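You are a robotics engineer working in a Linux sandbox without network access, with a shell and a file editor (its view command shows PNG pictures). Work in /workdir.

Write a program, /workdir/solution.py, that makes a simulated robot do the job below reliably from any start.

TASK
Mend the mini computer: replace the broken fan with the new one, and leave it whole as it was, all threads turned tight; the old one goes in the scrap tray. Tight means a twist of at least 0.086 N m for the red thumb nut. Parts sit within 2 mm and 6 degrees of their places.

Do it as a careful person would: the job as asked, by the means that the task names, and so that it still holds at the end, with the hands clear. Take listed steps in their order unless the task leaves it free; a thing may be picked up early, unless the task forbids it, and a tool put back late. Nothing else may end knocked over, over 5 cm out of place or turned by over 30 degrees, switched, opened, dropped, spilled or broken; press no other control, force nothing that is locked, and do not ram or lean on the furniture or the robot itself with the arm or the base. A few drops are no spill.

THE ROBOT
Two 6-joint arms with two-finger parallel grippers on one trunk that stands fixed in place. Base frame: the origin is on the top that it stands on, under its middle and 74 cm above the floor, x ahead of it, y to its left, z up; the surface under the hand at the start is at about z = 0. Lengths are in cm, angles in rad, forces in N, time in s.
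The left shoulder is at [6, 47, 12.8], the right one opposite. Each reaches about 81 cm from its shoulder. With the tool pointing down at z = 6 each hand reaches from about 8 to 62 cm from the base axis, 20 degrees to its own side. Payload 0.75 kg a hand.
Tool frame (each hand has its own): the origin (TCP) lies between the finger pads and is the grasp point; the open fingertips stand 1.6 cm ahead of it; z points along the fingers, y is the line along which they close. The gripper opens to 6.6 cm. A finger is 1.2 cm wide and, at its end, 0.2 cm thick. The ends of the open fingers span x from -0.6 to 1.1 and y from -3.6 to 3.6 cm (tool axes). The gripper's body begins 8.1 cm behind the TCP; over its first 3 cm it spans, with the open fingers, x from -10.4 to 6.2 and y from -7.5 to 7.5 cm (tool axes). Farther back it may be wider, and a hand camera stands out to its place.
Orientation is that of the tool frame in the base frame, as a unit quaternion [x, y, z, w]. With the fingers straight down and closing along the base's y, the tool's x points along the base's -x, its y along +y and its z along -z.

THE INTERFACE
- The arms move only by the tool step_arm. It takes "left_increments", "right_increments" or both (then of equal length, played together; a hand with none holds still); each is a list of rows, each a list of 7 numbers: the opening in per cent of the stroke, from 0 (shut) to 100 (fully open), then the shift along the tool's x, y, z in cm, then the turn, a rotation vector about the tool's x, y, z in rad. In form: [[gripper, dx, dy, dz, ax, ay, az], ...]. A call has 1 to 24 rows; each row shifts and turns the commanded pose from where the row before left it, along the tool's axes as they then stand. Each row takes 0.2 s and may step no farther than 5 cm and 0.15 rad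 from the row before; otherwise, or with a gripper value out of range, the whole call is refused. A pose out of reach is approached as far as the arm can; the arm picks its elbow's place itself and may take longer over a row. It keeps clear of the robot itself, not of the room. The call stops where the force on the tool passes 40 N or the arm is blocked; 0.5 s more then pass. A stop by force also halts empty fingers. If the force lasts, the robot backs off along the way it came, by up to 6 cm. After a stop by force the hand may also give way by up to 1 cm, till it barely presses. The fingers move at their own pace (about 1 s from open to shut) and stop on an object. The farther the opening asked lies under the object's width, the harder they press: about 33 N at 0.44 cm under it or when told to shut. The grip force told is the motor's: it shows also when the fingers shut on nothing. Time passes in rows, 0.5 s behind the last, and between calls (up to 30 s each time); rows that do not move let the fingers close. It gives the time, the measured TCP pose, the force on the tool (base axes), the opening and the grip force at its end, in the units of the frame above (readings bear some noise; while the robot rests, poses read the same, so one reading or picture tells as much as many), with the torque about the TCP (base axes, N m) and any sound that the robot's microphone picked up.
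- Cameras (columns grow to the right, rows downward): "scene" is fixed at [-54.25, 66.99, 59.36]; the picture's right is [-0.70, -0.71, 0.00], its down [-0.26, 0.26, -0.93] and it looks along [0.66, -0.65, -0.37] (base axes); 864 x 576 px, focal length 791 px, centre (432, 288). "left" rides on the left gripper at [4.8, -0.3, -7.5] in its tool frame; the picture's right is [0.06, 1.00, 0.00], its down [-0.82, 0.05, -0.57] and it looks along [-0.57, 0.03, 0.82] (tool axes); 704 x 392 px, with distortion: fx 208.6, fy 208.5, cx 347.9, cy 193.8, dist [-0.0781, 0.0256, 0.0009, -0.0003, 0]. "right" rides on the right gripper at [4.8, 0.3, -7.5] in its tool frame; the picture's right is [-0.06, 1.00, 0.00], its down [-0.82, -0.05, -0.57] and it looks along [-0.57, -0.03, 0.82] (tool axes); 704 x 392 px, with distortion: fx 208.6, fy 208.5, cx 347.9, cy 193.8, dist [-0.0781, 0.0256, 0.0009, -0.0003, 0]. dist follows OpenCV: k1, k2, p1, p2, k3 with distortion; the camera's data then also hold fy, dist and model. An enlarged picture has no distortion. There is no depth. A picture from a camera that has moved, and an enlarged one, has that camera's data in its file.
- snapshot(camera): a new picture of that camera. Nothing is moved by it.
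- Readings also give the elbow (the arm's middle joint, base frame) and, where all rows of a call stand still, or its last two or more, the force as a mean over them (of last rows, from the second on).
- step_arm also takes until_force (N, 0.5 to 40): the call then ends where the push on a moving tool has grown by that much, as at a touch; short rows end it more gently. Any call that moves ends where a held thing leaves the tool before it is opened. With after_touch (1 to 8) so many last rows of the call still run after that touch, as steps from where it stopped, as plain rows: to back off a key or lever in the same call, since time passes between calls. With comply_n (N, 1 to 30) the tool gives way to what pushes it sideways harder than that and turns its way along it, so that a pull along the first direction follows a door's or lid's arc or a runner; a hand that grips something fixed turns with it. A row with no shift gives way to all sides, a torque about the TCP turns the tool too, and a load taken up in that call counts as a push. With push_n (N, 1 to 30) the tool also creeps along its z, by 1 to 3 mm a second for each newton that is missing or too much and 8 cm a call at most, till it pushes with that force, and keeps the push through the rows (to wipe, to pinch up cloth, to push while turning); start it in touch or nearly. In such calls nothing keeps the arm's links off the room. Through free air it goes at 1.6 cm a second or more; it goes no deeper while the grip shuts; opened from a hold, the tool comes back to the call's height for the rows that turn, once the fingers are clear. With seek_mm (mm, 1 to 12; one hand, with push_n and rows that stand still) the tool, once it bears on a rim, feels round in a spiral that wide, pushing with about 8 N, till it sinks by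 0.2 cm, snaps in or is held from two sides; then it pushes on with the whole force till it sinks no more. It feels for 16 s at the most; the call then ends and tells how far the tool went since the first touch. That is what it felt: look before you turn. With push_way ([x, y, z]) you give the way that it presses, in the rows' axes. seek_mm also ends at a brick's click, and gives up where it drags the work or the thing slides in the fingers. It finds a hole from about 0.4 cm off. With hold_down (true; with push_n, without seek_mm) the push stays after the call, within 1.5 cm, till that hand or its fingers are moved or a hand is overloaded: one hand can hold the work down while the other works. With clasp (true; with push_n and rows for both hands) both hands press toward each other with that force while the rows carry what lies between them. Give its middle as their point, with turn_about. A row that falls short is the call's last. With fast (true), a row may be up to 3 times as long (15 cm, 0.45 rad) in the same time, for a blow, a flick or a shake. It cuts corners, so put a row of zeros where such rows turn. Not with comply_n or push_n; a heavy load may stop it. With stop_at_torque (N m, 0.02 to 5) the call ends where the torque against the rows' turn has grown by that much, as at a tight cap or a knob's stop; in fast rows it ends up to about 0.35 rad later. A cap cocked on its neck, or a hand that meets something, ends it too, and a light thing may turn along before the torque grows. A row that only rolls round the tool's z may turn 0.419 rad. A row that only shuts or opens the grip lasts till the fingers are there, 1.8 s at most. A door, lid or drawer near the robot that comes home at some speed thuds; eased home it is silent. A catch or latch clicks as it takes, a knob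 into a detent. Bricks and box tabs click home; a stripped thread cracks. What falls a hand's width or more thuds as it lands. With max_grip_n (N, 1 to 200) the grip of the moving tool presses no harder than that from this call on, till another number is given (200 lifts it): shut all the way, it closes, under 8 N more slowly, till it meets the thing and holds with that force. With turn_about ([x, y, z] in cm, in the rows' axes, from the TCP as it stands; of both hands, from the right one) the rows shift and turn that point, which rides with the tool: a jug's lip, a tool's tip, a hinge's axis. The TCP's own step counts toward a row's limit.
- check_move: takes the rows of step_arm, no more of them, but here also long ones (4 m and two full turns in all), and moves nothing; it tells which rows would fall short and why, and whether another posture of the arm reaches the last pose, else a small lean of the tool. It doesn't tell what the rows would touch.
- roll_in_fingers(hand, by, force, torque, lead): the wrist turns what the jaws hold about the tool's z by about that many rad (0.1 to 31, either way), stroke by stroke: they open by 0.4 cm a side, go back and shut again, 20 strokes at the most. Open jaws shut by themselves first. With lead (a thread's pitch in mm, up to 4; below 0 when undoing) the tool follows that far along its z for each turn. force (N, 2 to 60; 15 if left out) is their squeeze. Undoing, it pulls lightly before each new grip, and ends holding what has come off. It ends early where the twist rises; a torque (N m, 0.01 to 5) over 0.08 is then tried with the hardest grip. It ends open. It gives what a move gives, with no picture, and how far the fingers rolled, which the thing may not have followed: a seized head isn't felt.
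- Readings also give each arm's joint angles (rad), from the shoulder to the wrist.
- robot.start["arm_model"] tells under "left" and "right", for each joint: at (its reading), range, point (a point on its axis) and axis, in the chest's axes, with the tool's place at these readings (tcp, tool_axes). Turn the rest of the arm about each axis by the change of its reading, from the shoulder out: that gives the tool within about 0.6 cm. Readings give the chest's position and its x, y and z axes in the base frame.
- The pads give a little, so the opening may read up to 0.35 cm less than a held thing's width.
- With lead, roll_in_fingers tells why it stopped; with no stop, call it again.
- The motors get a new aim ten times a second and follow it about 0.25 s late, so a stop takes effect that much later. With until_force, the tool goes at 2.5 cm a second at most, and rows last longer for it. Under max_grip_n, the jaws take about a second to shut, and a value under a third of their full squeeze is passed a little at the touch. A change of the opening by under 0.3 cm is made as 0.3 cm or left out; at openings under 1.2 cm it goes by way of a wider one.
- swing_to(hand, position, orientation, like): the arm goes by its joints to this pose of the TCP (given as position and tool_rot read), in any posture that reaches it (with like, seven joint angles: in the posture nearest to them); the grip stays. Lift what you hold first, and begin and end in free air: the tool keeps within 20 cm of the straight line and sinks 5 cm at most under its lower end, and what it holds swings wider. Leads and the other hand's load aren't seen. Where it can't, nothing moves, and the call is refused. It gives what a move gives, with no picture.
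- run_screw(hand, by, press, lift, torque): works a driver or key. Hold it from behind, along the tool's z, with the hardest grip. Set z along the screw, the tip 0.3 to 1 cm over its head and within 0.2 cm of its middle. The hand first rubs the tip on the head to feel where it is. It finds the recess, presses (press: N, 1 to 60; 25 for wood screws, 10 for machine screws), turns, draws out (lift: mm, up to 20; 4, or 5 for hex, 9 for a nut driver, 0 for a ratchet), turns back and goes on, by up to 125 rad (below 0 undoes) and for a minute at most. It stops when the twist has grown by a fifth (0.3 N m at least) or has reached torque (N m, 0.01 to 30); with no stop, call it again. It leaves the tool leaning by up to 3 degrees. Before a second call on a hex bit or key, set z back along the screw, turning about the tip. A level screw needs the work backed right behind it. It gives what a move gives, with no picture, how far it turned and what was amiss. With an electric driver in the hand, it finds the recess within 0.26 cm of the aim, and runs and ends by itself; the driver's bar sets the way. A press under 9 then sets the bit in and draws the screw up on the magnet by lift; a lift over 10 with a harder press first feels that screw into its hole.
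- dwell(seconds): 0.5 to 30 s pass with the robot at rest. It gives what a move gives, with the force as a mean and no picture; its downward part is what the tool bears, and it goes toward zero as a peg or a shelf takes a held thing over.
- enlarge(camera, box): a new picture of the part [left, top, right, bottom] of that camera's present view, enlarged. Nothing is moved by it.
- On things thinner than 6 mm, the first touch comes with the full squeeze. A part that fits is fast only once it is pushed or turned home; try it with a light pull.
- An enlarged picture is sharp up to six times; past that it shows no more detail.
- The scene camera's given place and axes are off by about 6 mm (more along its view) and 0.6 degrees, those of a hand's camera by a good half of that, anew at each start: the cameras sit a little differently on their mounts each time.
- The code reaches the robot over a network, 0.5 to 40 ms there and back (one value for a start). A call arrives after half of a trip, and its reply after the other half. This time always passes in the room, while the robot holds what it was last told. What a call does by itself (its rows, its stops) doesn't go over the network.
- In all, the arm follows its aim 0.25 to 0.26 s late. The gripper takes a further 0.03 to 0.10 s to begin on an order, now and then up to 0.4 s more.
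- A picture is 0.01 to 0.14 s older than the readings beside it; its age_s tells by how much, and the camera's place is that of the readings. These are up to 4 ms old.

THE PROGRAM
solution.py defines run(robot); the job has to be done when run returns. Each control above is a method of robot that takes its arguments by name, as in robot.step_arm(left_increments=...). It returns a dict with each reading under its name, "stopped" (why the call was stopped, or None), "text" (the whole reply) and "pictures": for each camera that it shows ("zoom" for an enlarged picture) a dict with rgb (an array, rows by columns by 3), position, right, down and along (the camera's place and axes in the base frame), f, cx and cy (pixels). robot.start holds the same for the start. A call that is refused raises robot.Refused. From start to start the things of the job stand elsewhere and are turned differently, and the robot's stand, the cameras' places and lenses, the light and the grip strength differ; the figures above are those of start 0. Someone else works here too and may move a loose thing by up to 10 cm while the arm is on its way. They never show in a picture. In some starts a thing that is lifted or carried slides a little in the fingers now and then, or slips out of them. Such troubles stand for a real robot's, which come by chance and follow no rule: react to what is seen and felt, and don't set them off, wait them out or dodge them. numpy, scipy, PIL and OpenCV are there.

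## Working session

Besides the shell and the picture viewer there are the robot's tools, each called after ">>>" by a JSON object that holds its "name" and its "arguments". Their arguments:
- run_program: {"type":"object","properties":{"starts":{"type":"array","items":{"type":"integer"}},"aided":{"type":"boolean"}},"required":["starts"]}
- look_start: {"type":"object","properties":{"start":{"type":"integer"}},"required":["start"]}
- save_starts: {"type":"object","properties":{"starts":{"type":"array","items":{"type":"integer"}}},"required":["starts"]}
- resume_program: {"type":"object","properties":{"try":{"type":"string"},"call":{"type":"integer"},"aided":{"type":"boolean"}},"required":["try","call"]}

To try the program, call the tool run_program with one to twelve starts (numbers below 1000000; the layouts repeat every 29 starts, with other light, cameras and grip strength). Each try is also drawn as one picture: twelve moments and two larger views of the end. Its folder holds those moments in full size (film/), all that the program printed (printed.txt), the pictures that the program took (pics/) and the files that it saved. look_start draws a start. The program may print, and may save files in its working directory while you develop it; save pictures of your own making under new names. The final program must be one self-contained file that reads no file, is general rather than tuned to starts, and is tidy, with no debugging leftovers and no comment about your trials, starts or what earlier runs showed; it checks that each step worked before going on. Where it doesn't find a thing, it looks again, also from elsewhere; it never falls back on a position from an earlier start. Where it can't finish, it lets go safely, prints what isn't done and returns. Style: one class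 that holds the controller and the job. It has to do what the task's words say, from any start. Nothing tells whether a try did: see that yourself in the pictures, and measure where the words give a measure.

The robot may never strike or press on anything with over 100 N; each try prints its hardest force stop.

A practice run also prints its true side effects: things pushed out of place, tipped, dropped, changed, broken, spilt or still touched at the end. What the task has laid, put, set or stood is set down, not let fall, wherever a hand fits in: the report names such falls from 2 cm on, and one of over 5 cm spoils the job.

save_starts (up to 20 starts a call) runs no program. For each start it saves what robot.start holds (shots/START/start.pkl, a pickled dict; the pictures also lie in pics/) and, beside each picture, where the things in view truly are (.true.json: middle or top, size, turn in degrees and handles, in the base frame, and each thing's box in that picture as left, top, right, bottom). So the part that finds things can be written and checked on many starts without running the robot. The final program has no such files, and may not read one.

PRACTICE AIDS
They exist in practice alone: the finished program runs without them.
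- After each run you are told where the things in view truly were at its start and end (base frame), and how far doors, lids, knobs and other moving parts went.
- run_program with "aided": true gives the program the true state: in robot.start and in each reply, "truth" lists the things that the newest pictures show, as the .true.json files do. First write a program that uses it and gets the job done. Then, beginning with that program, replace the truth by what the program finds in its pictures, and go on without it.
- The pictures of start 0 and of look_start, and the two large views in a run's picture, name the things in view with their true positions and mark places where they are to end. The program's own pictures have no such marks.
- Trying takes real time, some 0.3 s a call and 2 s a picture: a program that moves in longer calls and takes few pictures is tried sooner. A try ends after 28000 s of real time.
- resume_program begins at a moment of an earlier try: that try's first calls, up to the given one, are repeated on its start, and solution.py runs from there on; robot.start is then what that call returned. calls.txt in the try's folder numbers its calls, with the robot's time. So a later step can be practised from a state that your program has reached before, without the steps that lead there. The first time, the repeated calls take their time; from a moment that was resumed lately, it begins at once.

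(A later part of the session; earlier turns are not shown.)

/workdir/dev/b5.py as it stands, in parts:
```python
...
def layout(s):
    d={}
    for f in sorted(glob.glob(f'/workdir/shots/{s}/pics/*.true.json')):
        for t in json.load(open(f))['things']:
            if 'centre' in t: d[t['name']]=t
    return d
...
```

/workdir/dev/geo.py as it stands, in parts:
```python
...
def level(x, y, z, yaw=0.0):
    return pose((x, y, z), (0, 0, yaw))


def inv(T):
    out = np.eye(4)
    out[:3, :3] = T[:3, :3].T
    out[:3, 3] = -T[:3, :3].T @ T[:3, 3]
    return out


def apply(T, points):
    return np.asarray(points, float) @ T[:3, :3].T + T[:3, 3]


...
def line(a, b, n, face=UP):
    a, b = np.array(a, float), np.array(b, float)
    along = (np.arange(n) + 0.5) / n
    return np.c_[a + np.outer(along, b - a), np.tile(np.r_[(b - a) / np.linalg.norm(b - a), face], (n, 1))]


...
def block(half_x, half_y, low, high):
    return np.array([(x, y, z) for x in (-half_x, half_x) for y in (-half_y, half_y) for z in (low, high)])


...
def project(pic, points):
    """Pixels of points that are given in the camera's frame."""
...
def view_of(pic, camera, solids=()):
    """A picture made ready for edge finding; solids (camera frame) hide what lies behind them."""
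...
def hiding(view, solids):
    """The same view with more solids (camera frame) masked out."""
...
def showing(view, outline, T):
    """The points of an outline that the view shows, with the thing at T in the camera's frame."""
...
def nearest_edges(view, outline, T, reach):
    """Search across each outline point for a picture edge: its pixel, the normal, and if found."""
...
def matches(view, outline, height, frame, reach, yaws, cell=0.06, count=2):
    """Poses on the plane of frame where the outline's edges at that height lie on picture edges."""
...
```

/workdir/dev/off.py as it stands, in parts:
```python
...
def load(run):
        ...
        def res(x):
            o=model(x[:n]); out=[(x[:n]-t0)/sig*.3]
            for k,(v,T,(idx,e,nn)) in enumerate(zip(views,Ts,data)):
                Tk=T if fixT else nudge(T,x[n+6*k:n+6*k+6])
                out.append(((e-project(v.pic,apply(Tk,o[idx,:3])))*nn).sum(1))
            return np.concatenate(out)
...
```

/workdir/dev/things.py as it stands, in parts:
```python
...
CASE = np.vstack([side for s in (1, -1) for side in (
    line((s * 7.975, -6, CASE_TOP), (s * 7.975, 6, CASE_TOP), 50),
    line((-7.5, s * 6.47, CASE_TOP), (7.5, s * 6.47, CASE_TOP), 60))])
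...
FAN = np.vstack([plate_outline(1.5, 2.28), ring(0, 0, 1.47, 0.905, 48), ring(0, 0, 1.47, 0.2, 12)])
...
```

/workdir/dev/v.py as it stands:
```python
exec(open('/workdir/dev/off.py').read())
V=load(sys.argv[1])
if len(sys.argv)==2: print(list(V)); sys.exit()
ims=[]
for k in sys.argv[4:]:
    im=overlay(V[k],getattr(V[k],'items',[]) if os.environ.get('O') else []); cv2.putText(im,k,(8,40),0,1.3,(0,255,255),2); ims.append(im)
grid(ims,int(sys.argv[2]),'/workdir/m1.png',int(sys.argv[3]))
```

View /workdir/m1.png

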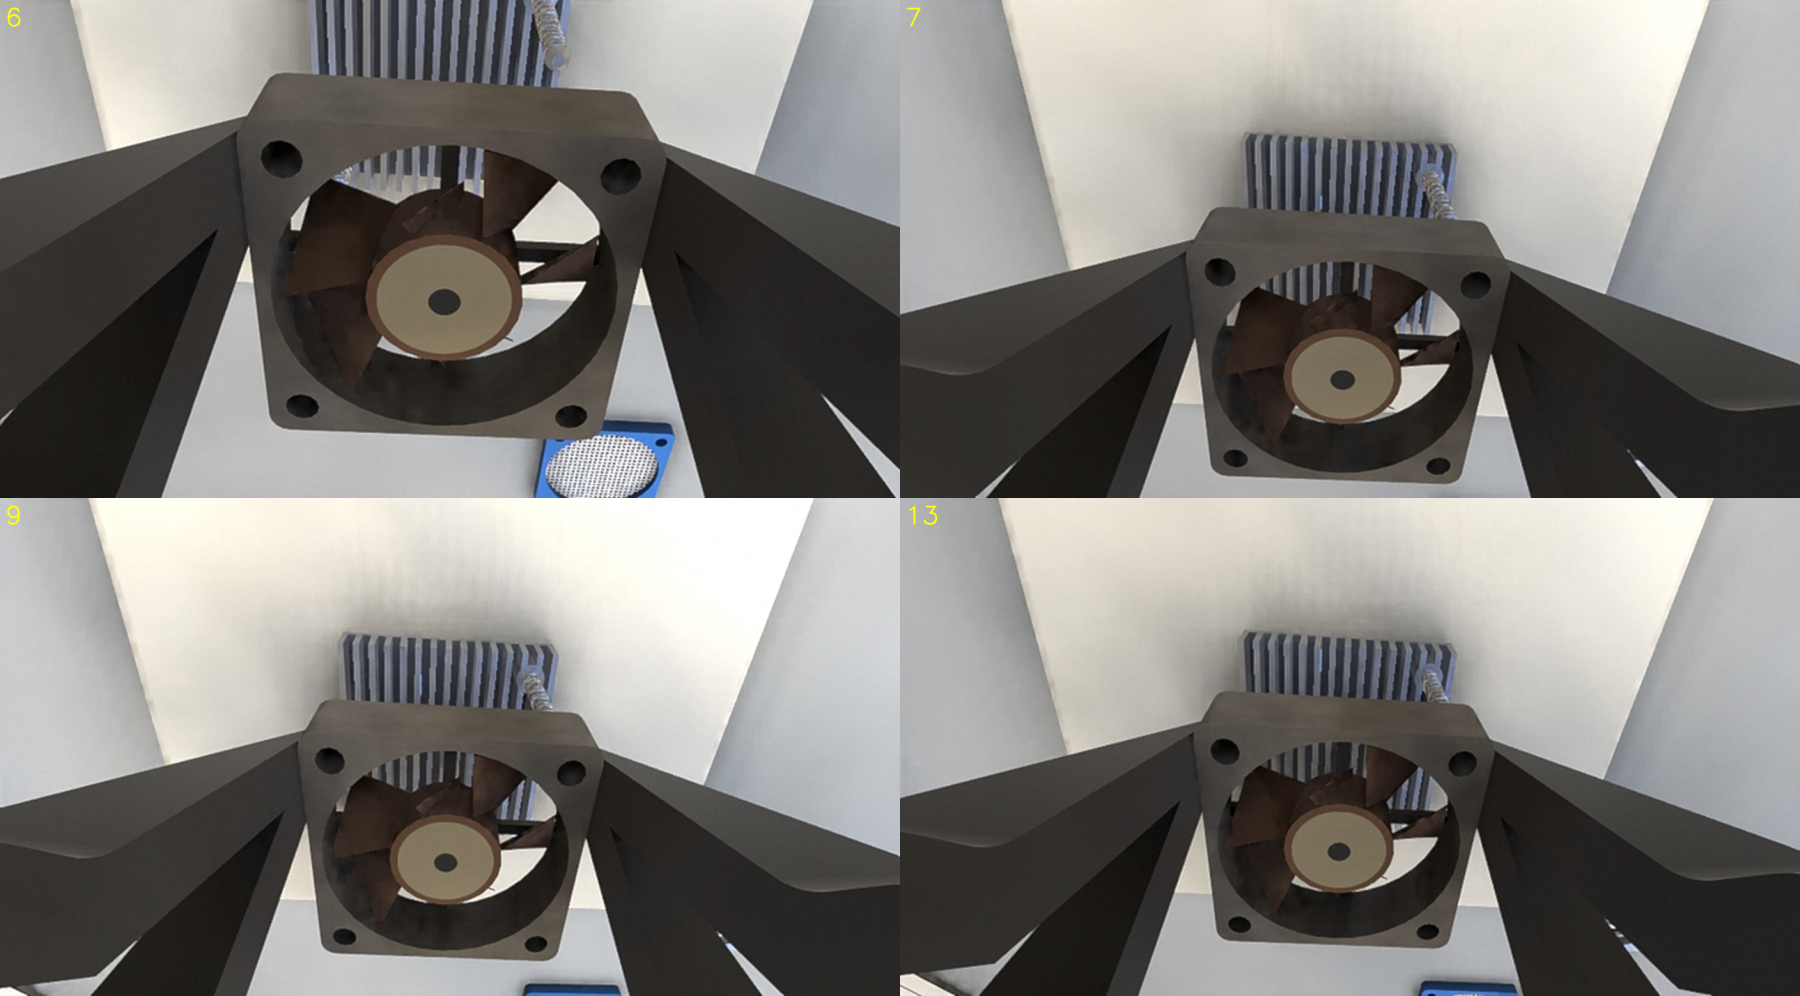

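```bash
cd /workdir; cat > dev/f1.py <<'E'
exec(open('/workdir/dev/off.py').read())
def sink(t):
    x,y,z=t
    return np.vstack([s for k in(1,-1) for s in(line((k*x,-2.3,z),(k*x,2.3,z),30,(k,0,0)),line((-2.3,k*y,z),(2.3,k*y,z),30,(0,k,0)))])
for run,tags in(('020_start1',range(0,30)),('020_start9',range(0,30)),('017_start13',range(0,30)),('028_start1',range(7,20))):
    V=load(run); res=[]
    for k in tags:
        v=V[str(k)]
        if v.kind=='pc': T=v.T
        elif v.kind=='both': T=v.items[1][1]; v=hiding(v,[apply(v.T,block(2.5,2.5,0,1.5))])
        else: continue
        for ax in(0,1):
            o=sink((2.65,2.65,4.0)); o=o[np.abs(o[:,6+ax])>.5]; s=showing(v,o,T)
            if len(s)<10: continue
            e,n,f=nearest_edges(v,s,T,6); u=project(v.pic,apply(T,s[:,:3])); du=(project(v.pic,apply(T,s[:,:3]+.01*s[:,6:]))-u)/.01
            d=((e-u)*n).sum(1)/(du*n).sum(1); res.append((ax,np.median(d[f]),np.std(d[f]),np.abs((apply(inv(T),(0,0,0)))[ax])))
    r=np.array(res)
    for ax in(0,1): print(run,ax,r[r[:,0]==ax][:14,1:].T.round(2))
E
python3 dev/f1.py; O=1 python3 dev/v.py 020_start9 3 620 0 2 4 8 20 24
```

```text
020_start1 0 [[-0.05 -0.06 -0.08 -0.08 -0.04 -0.09 -0.07 -0.03 -0.08 -0.09 -0.07 -0.07 -0.06 -0.06]
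 [ 0.06  0.02  0.06  0.07  0.06  0.07  0.07  0.06  0.06  0.06  0.04  0.05  0.06  0.05]
 [ 5.91  4.26  6.7   6.75  6.76  6.76  6.74  6.7   6.85  6.42  4.44  4.34  4.63  4.42]]
020_start1 1 [[-0.12 -0.12 -0.11]
 [ 0.03  0.07  0.05]
 [ 4.05  5.9   4.51]]
020_start9 0 [[-0.15 -0.07 -0.1  -0.11 -0.11 -0.11 -0.11 -0.11 -0.02  0.02 -0.08 -0.09 -0.07 -0.09]
 [ 0.03  0.08  0.07  0.08  0.07  0.06  0.08  0.07  0.08  0.08  0.05  0.03  0.03  0.01]
 [ 4.01  5.47  6.84  6.93  6.91  6.92  6.91  6.95  6.9   6.03  5.01  4.76  4.75  4.77]]
020_start9 1 [[-0.11 -0.12 -0.1  -0.11 -0.11 -0.1  -0.09 -0.1  -0.1  -0.09 -0.09 -0.09]
 [ 0.04  0.03  0.04  0.04  0.05  0.04  0.04  0.04  0.04  0.04  0.04  0.04]
 [ 4.93  6.94  4.32  4.9   4.62  4.39  4.2   4.13  4.29  4.24  4.24  4.17]]
017_start13 0 [[-0.1  -0.09  0.05 -0.08 -0.06 -0.06 -0.07 -0.06 -0.06 -0.06 -0.07 -0.1  -0.08 -0.09]
 [ 0.08  0.07  0.09  0.05  0.    0.    0.    0.    0.    0.01  0.    0.06  0.03  0.05]
 [ 6.42  7.65  5.11  5.09  4.58  4.83  4.79  4.87  4.71  4.79  4.78  5.75  4.71  4.81]]
017_start13 1 [[-0.11 -0.09  0.01 -0.02 -0.01 -0.1  -0.01 -0.11 -0.11 -0.11 -0.1 ]
 [ 0.04  0.03  0.12  0.1   0.09  0.1   0.09  0.09  0.09  0.02  0.02]
 [ 5.2   4.69  6.51  6.35  6.38  6.38  6.36  6.28  6.34  5.83  4.65]]
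028_start1 0 []
028_start1 1 [[-0.13 -0.13 -0.14 -0.14 -0.15 -0.15 -0.15 -0.14 -0.15 -0.15 -0.15 -0.15 -0.16]
 [ 0.05  0.06  0.07  0.05  0.07  0.07  0.08  0.05  0.06  0.08  0.08  0.07  0.08]
 [ 5.98  6.    6.07  6.02  5.98  5.97  5.95  5.99  5.97  5.91  5.94  5.95  5.93]]
```

View /workdir/m1.png

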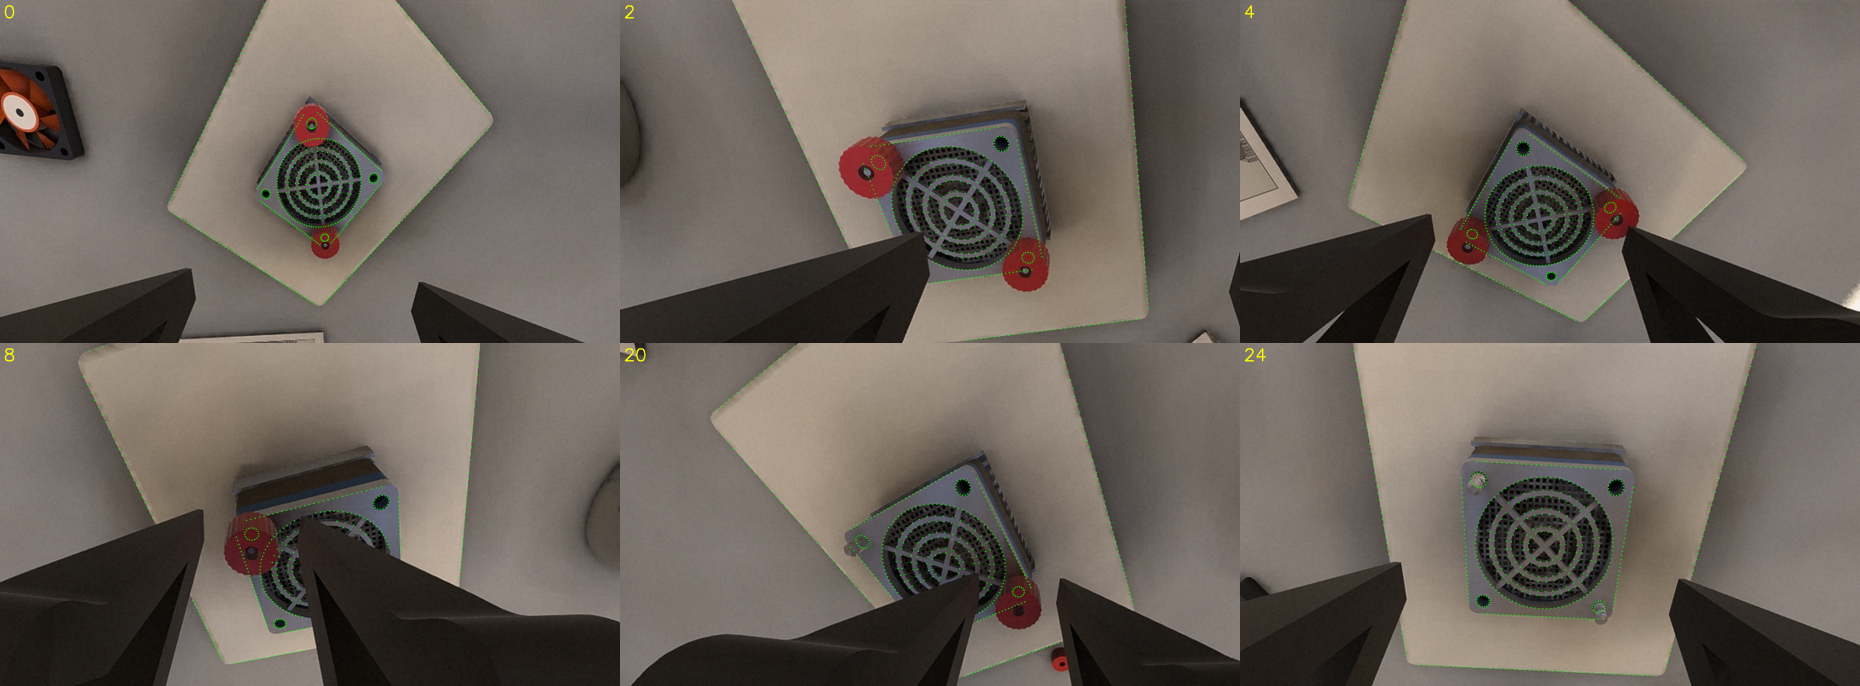

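```bash
cd /workdir; cat > dev/f2.py <<'E'
__name__='x'
exec(open('/workdir/dev/b5.py').read())
import time
def rectangle(x,y,z,cut,n):
    return np.vstack([s for k in(1,-1) for s in(line((k*x,cut-y,z),(k*x,y-cut,z),n),line((cut-x,k*y,z),(x-cut,k*y,z),n))])
TRAY=np.vstack([rectangle(5.5,6.5,2.8,1,30),rectangle(5.1,6.1,2.8,1,30)])
def cam(p):
    T=np.eye(4); T[:3,:3]=np.transpose([p['right'],p['down'],p['along']]); T[:3,3]=p['position']; return T
for s in range(29):
    d=layout(s); st=pickle.load(open(f'/workdir/shots/{s}/start.pkl','rb')); p=st['pictures']['scene']; v=view_of(p,cam(p)); out=[]
    for n,o,h,per,cell,step in(('mini computer',CASE,3.97,np.pi,.25,.05),('new fan',FAN,1.5,np.pi/2,.15,.1),('scrap tray',TRAY,2.8,np.pi,.25,.06)):
        if n not in d: out.append(None); continue
        t0=time.time(); f=matches(v,o,h,level(20,-5,0),36,np.arange(0,per,step),cell,30)
        g=[]
        for T,sc in f:
            if all(np.hypot(*(T-U)[:2,3])>3 for U,_ in g): g.append((T,sc))
        k=[i for i,(T,_) in enumerate(g) if np.hypot(*(T[:2,3]-d[n]['centre'][:2]))<3]
        out.append((k[:1],[round(sc,2) for _,sc in g[:2]],round(g[k[0]][1],2) if k else None,round(float(np.hypot(*(g[k[0]][0][:2,3]-d[n]['centre'][:2]))),1) if k else None))
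    print(s,np.round(p['position']),round(p['f']/np.linalg.norm(p['position']-np.array([20,0,0])),1),*out,round(time.time()-t0,1))
print(d['scrap tray'])
E
python3 dev/f2.py
```

```text
0 [-54.  67.  59.] 6.8 ([], [0.75, 0.69], None, None) ([], [0.69, 0.37], None, None) ([], [0.78, 0.66], None, None) 0.4
1 [ -3.  23. 105.] 5.9 ([0], [0.94, 0.74], 0.94, 0.6) ([0], [0.71, 0.42], 0.71, 0.7) ([0], [0.86, 0.68], 0.86, 0.8) 0.4
2 [-54.  76.  36.] 7.0 ([0], [0.79, 0.61], 0.79, 1.9) ([], [0.6, 0.27], None, None) ([], [0.76, 0.68], None, None) 0.4
3 [-30.  51.  71.] 7.9 ([0], [0.87, 0.64], 0.87, 1.6) ([0], [0.73, 0.37], 0.73, 1.7) ([0], [0.76, 0.72], 0.76, 2.8) 0.4
4 [ 12. -76.  40.] 9.2 ([0], [0.73, 0.53], 0.73, 1.3) ([0], [0.45, 0.33], 0.45, 1.0) ([1], [0.63, 0.62], 0.62, 0.8) 0.4
5 [  8. -15. 100.] 6.1 ([0], [0.92, 0.69], 0.92, 0.7) ([0], [0.71, 0.42], 0.71, 0.5) ([0], [0.8, 0.68], 0.8, 0.6) 0.4
6 [11.  5. 94.] 8.4 ([0], [0.84, 0.58], 0.84, 0.8) ([0], [0.75, 0.4], 0.75, 0.6) ([0], [0.7, 0.65], 0.7, 1.1) 0.4
7 [-4. -4. 95.] 8.1 ([0], [0.9, 0.78], 0.9, 0.5) ([0], [0.75, 0.43], 0.75, 0.1) ([0], [0.93, 0.74], 0.93, 0.2) 0.4
8 [  2. -26.  95.] 6.1 ([0], [0.92, 0.62], 0.92, 0.7) ([0], [0.73, 0.36], 0.73, 0.7) ([0], [0.89, 0.67], 0.89, 0.7) 0.4
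9 [-26.  19. 128.] 5.8 ([0], [0.92, 0.6], 0.92, 2.1) ([0], [0.72, 0.42], 0.72, 2.1) ([0], [0.85, 0.69], 0.85, 2.2) 0.4
10 [ -6. -15. 100.] 7.5 ([0], [0.95, 0.6], 0.95, 1.4) ([0], [0.7, 0.39], 0.7, 1.8) ([0], [0.86, 0.61], 0.86, 1.7) 0.4
11 [ 5. 16. 97.] 8.0 ([0], [0.89, 0.67], 0.89, 1.2) ([0], [0.74, 0.39], 0.74, 1.4) ([0], [0.91, 0.68], 0.91, 1.0) 0.4
12 [-9.  2. 96.] 7.9 ([0], [0.93, 0.57], 0.93, 1.0) ([0], [0.77, 0.4], 0.77, 0.6) ([0], [0.93, 0.75], 0.93, 0.5) 0.4
13 [-27. -63.  30.] 9.4 ([0], [0.83, 0.55], 0.83, 0.9) ([0], [0.71, 0.33], 0.71, 0.2) ([0], [0.74, 0.63], 0.74, 0.7) 0.4
14 [-8. -2. 97.] 6.8 ([0], [0.9, 0.56], 0.9, 1.2) ([0], [0.75, 0.4], 0.75, 1.3) ([0], [0.9, 0.68], 0.9, 1.2) 0.4
15 [-30. -49.  57.] 8.3 ([0], [0.79, 0.62], 0.79, 1.6) ([0], [0.67, 0.37], 0.67, 1.4) ([0], [0.86, 0.79], 0.86, 1.1) 0.4
16 [  4.  22. 100.] 7.7 ([0], [0.93, 0.56], 0.93, 0.9) ([0], [0.76, 0.4], 0.76, 1.1) ([0], [0.81, 0.67], 0.81, 1.5) 0.4
17 [-20.   9. 135.] 5.6 ([0], [0.93, 0.62], 0.93, 1.4) ([0], [0.71, 0.41], 0.71, 1.4) ([0], [0.88, 0.73], 0.88, 1.0) 0.4
18 [ 8. -9. 96.] 8.1 ([0], [0.94, 0.5], 0.94, 0.8) ([0], [0.74, 0.41], 0.74, 0.6) ([0], [0.73, 0.68], 0.73, 1.5) 0.4
19 [-6. -9. 92.] 8.2 ([0], [0.95, 0.58], 0.95, 0.7) ([0], [0.72, 0.43], 0.72, 0.8) ([0], [0.9, 0.68], 0.9, 0.8) 0.4
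20 [ 13. -81.  54.] 7.6 ([0], [0.78, 0.72], 0.78, 2.4) ([0], [0.75, 0.35], 0.75, 1.8) ([0], [0.85, 0.81], 0.85, 1.4) 0.4
21 [-1.  7. 99.] 6.5 ([0], [0.92, 0.56], 0.92, 0.2) ([0], [0.73, 0.4], 0.73, 0.3) ([0], [0.82, 0.67], 0.82, 0.4) 0.4
22 [-56.  82.  36.] 6.7 ([0], [0.77, 0.58], 0.77, 1.9) ([], [0.3, 0.28], None, None) ([], [0.61, 0.57], None, None) 0.4
23 [-36.  49.  71.] 7.7 ([0], [0.94, 0.69], 0.94, 1.7) ([0], [0.75, 0.43], 0.75, 1.9) ([0], [0.86, 0.64], 0.86, 1.9) 0.4
24 [-5. -0. 95.] 7.1 ([0], [0.91, 0.57], 0.91, 0.6) ([0], [0.74, 0.42], 0.74, 0.6) ([0], [0.89, 0.65], 0.89, 0.8) 0.4
25 [-27.  37.  91.] 7.3 ([0], [0.92, 0.68], 0.92, 0.3) ([0], [0.75, 0.45], 0.75, 0.3) None 0.5
26 [-47.  39.  76.] 6.8 ([0], [0.84, 0.56], 0.84, 0.2) ([0], [0.66, 0.41], 0.66, 0.4) ([], [0.64, 0.59], None, None) 0.4
27 [-33. -46.  51.] 8.9 ([1], [0.72, 0.7], 0.7, 1.4) ([0], [0.67, 0.36], 0.67, 1.2) ([0], [0.83, 0.67], 0.83, 0.8) 0.4
28 [ -6.   4. 112.] 6.7 ([0], [0.9, 0.65], 0.9, 0.2) ([0], [0.76, 0.45], 0.76, 0.4) ([0], [0.88, 0.64], 0.88, 0.5) 0.4
{'name': 'scrap tray', 'centre': [28.0, -33.4, 1.4], 'size': [11.0, 13.0, 2.8], 'yaw': -69.0, 'tilt': 0, 'foot_top_z': [0.0, 2.8], 'box': [621, 185, 726, 290]}
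```

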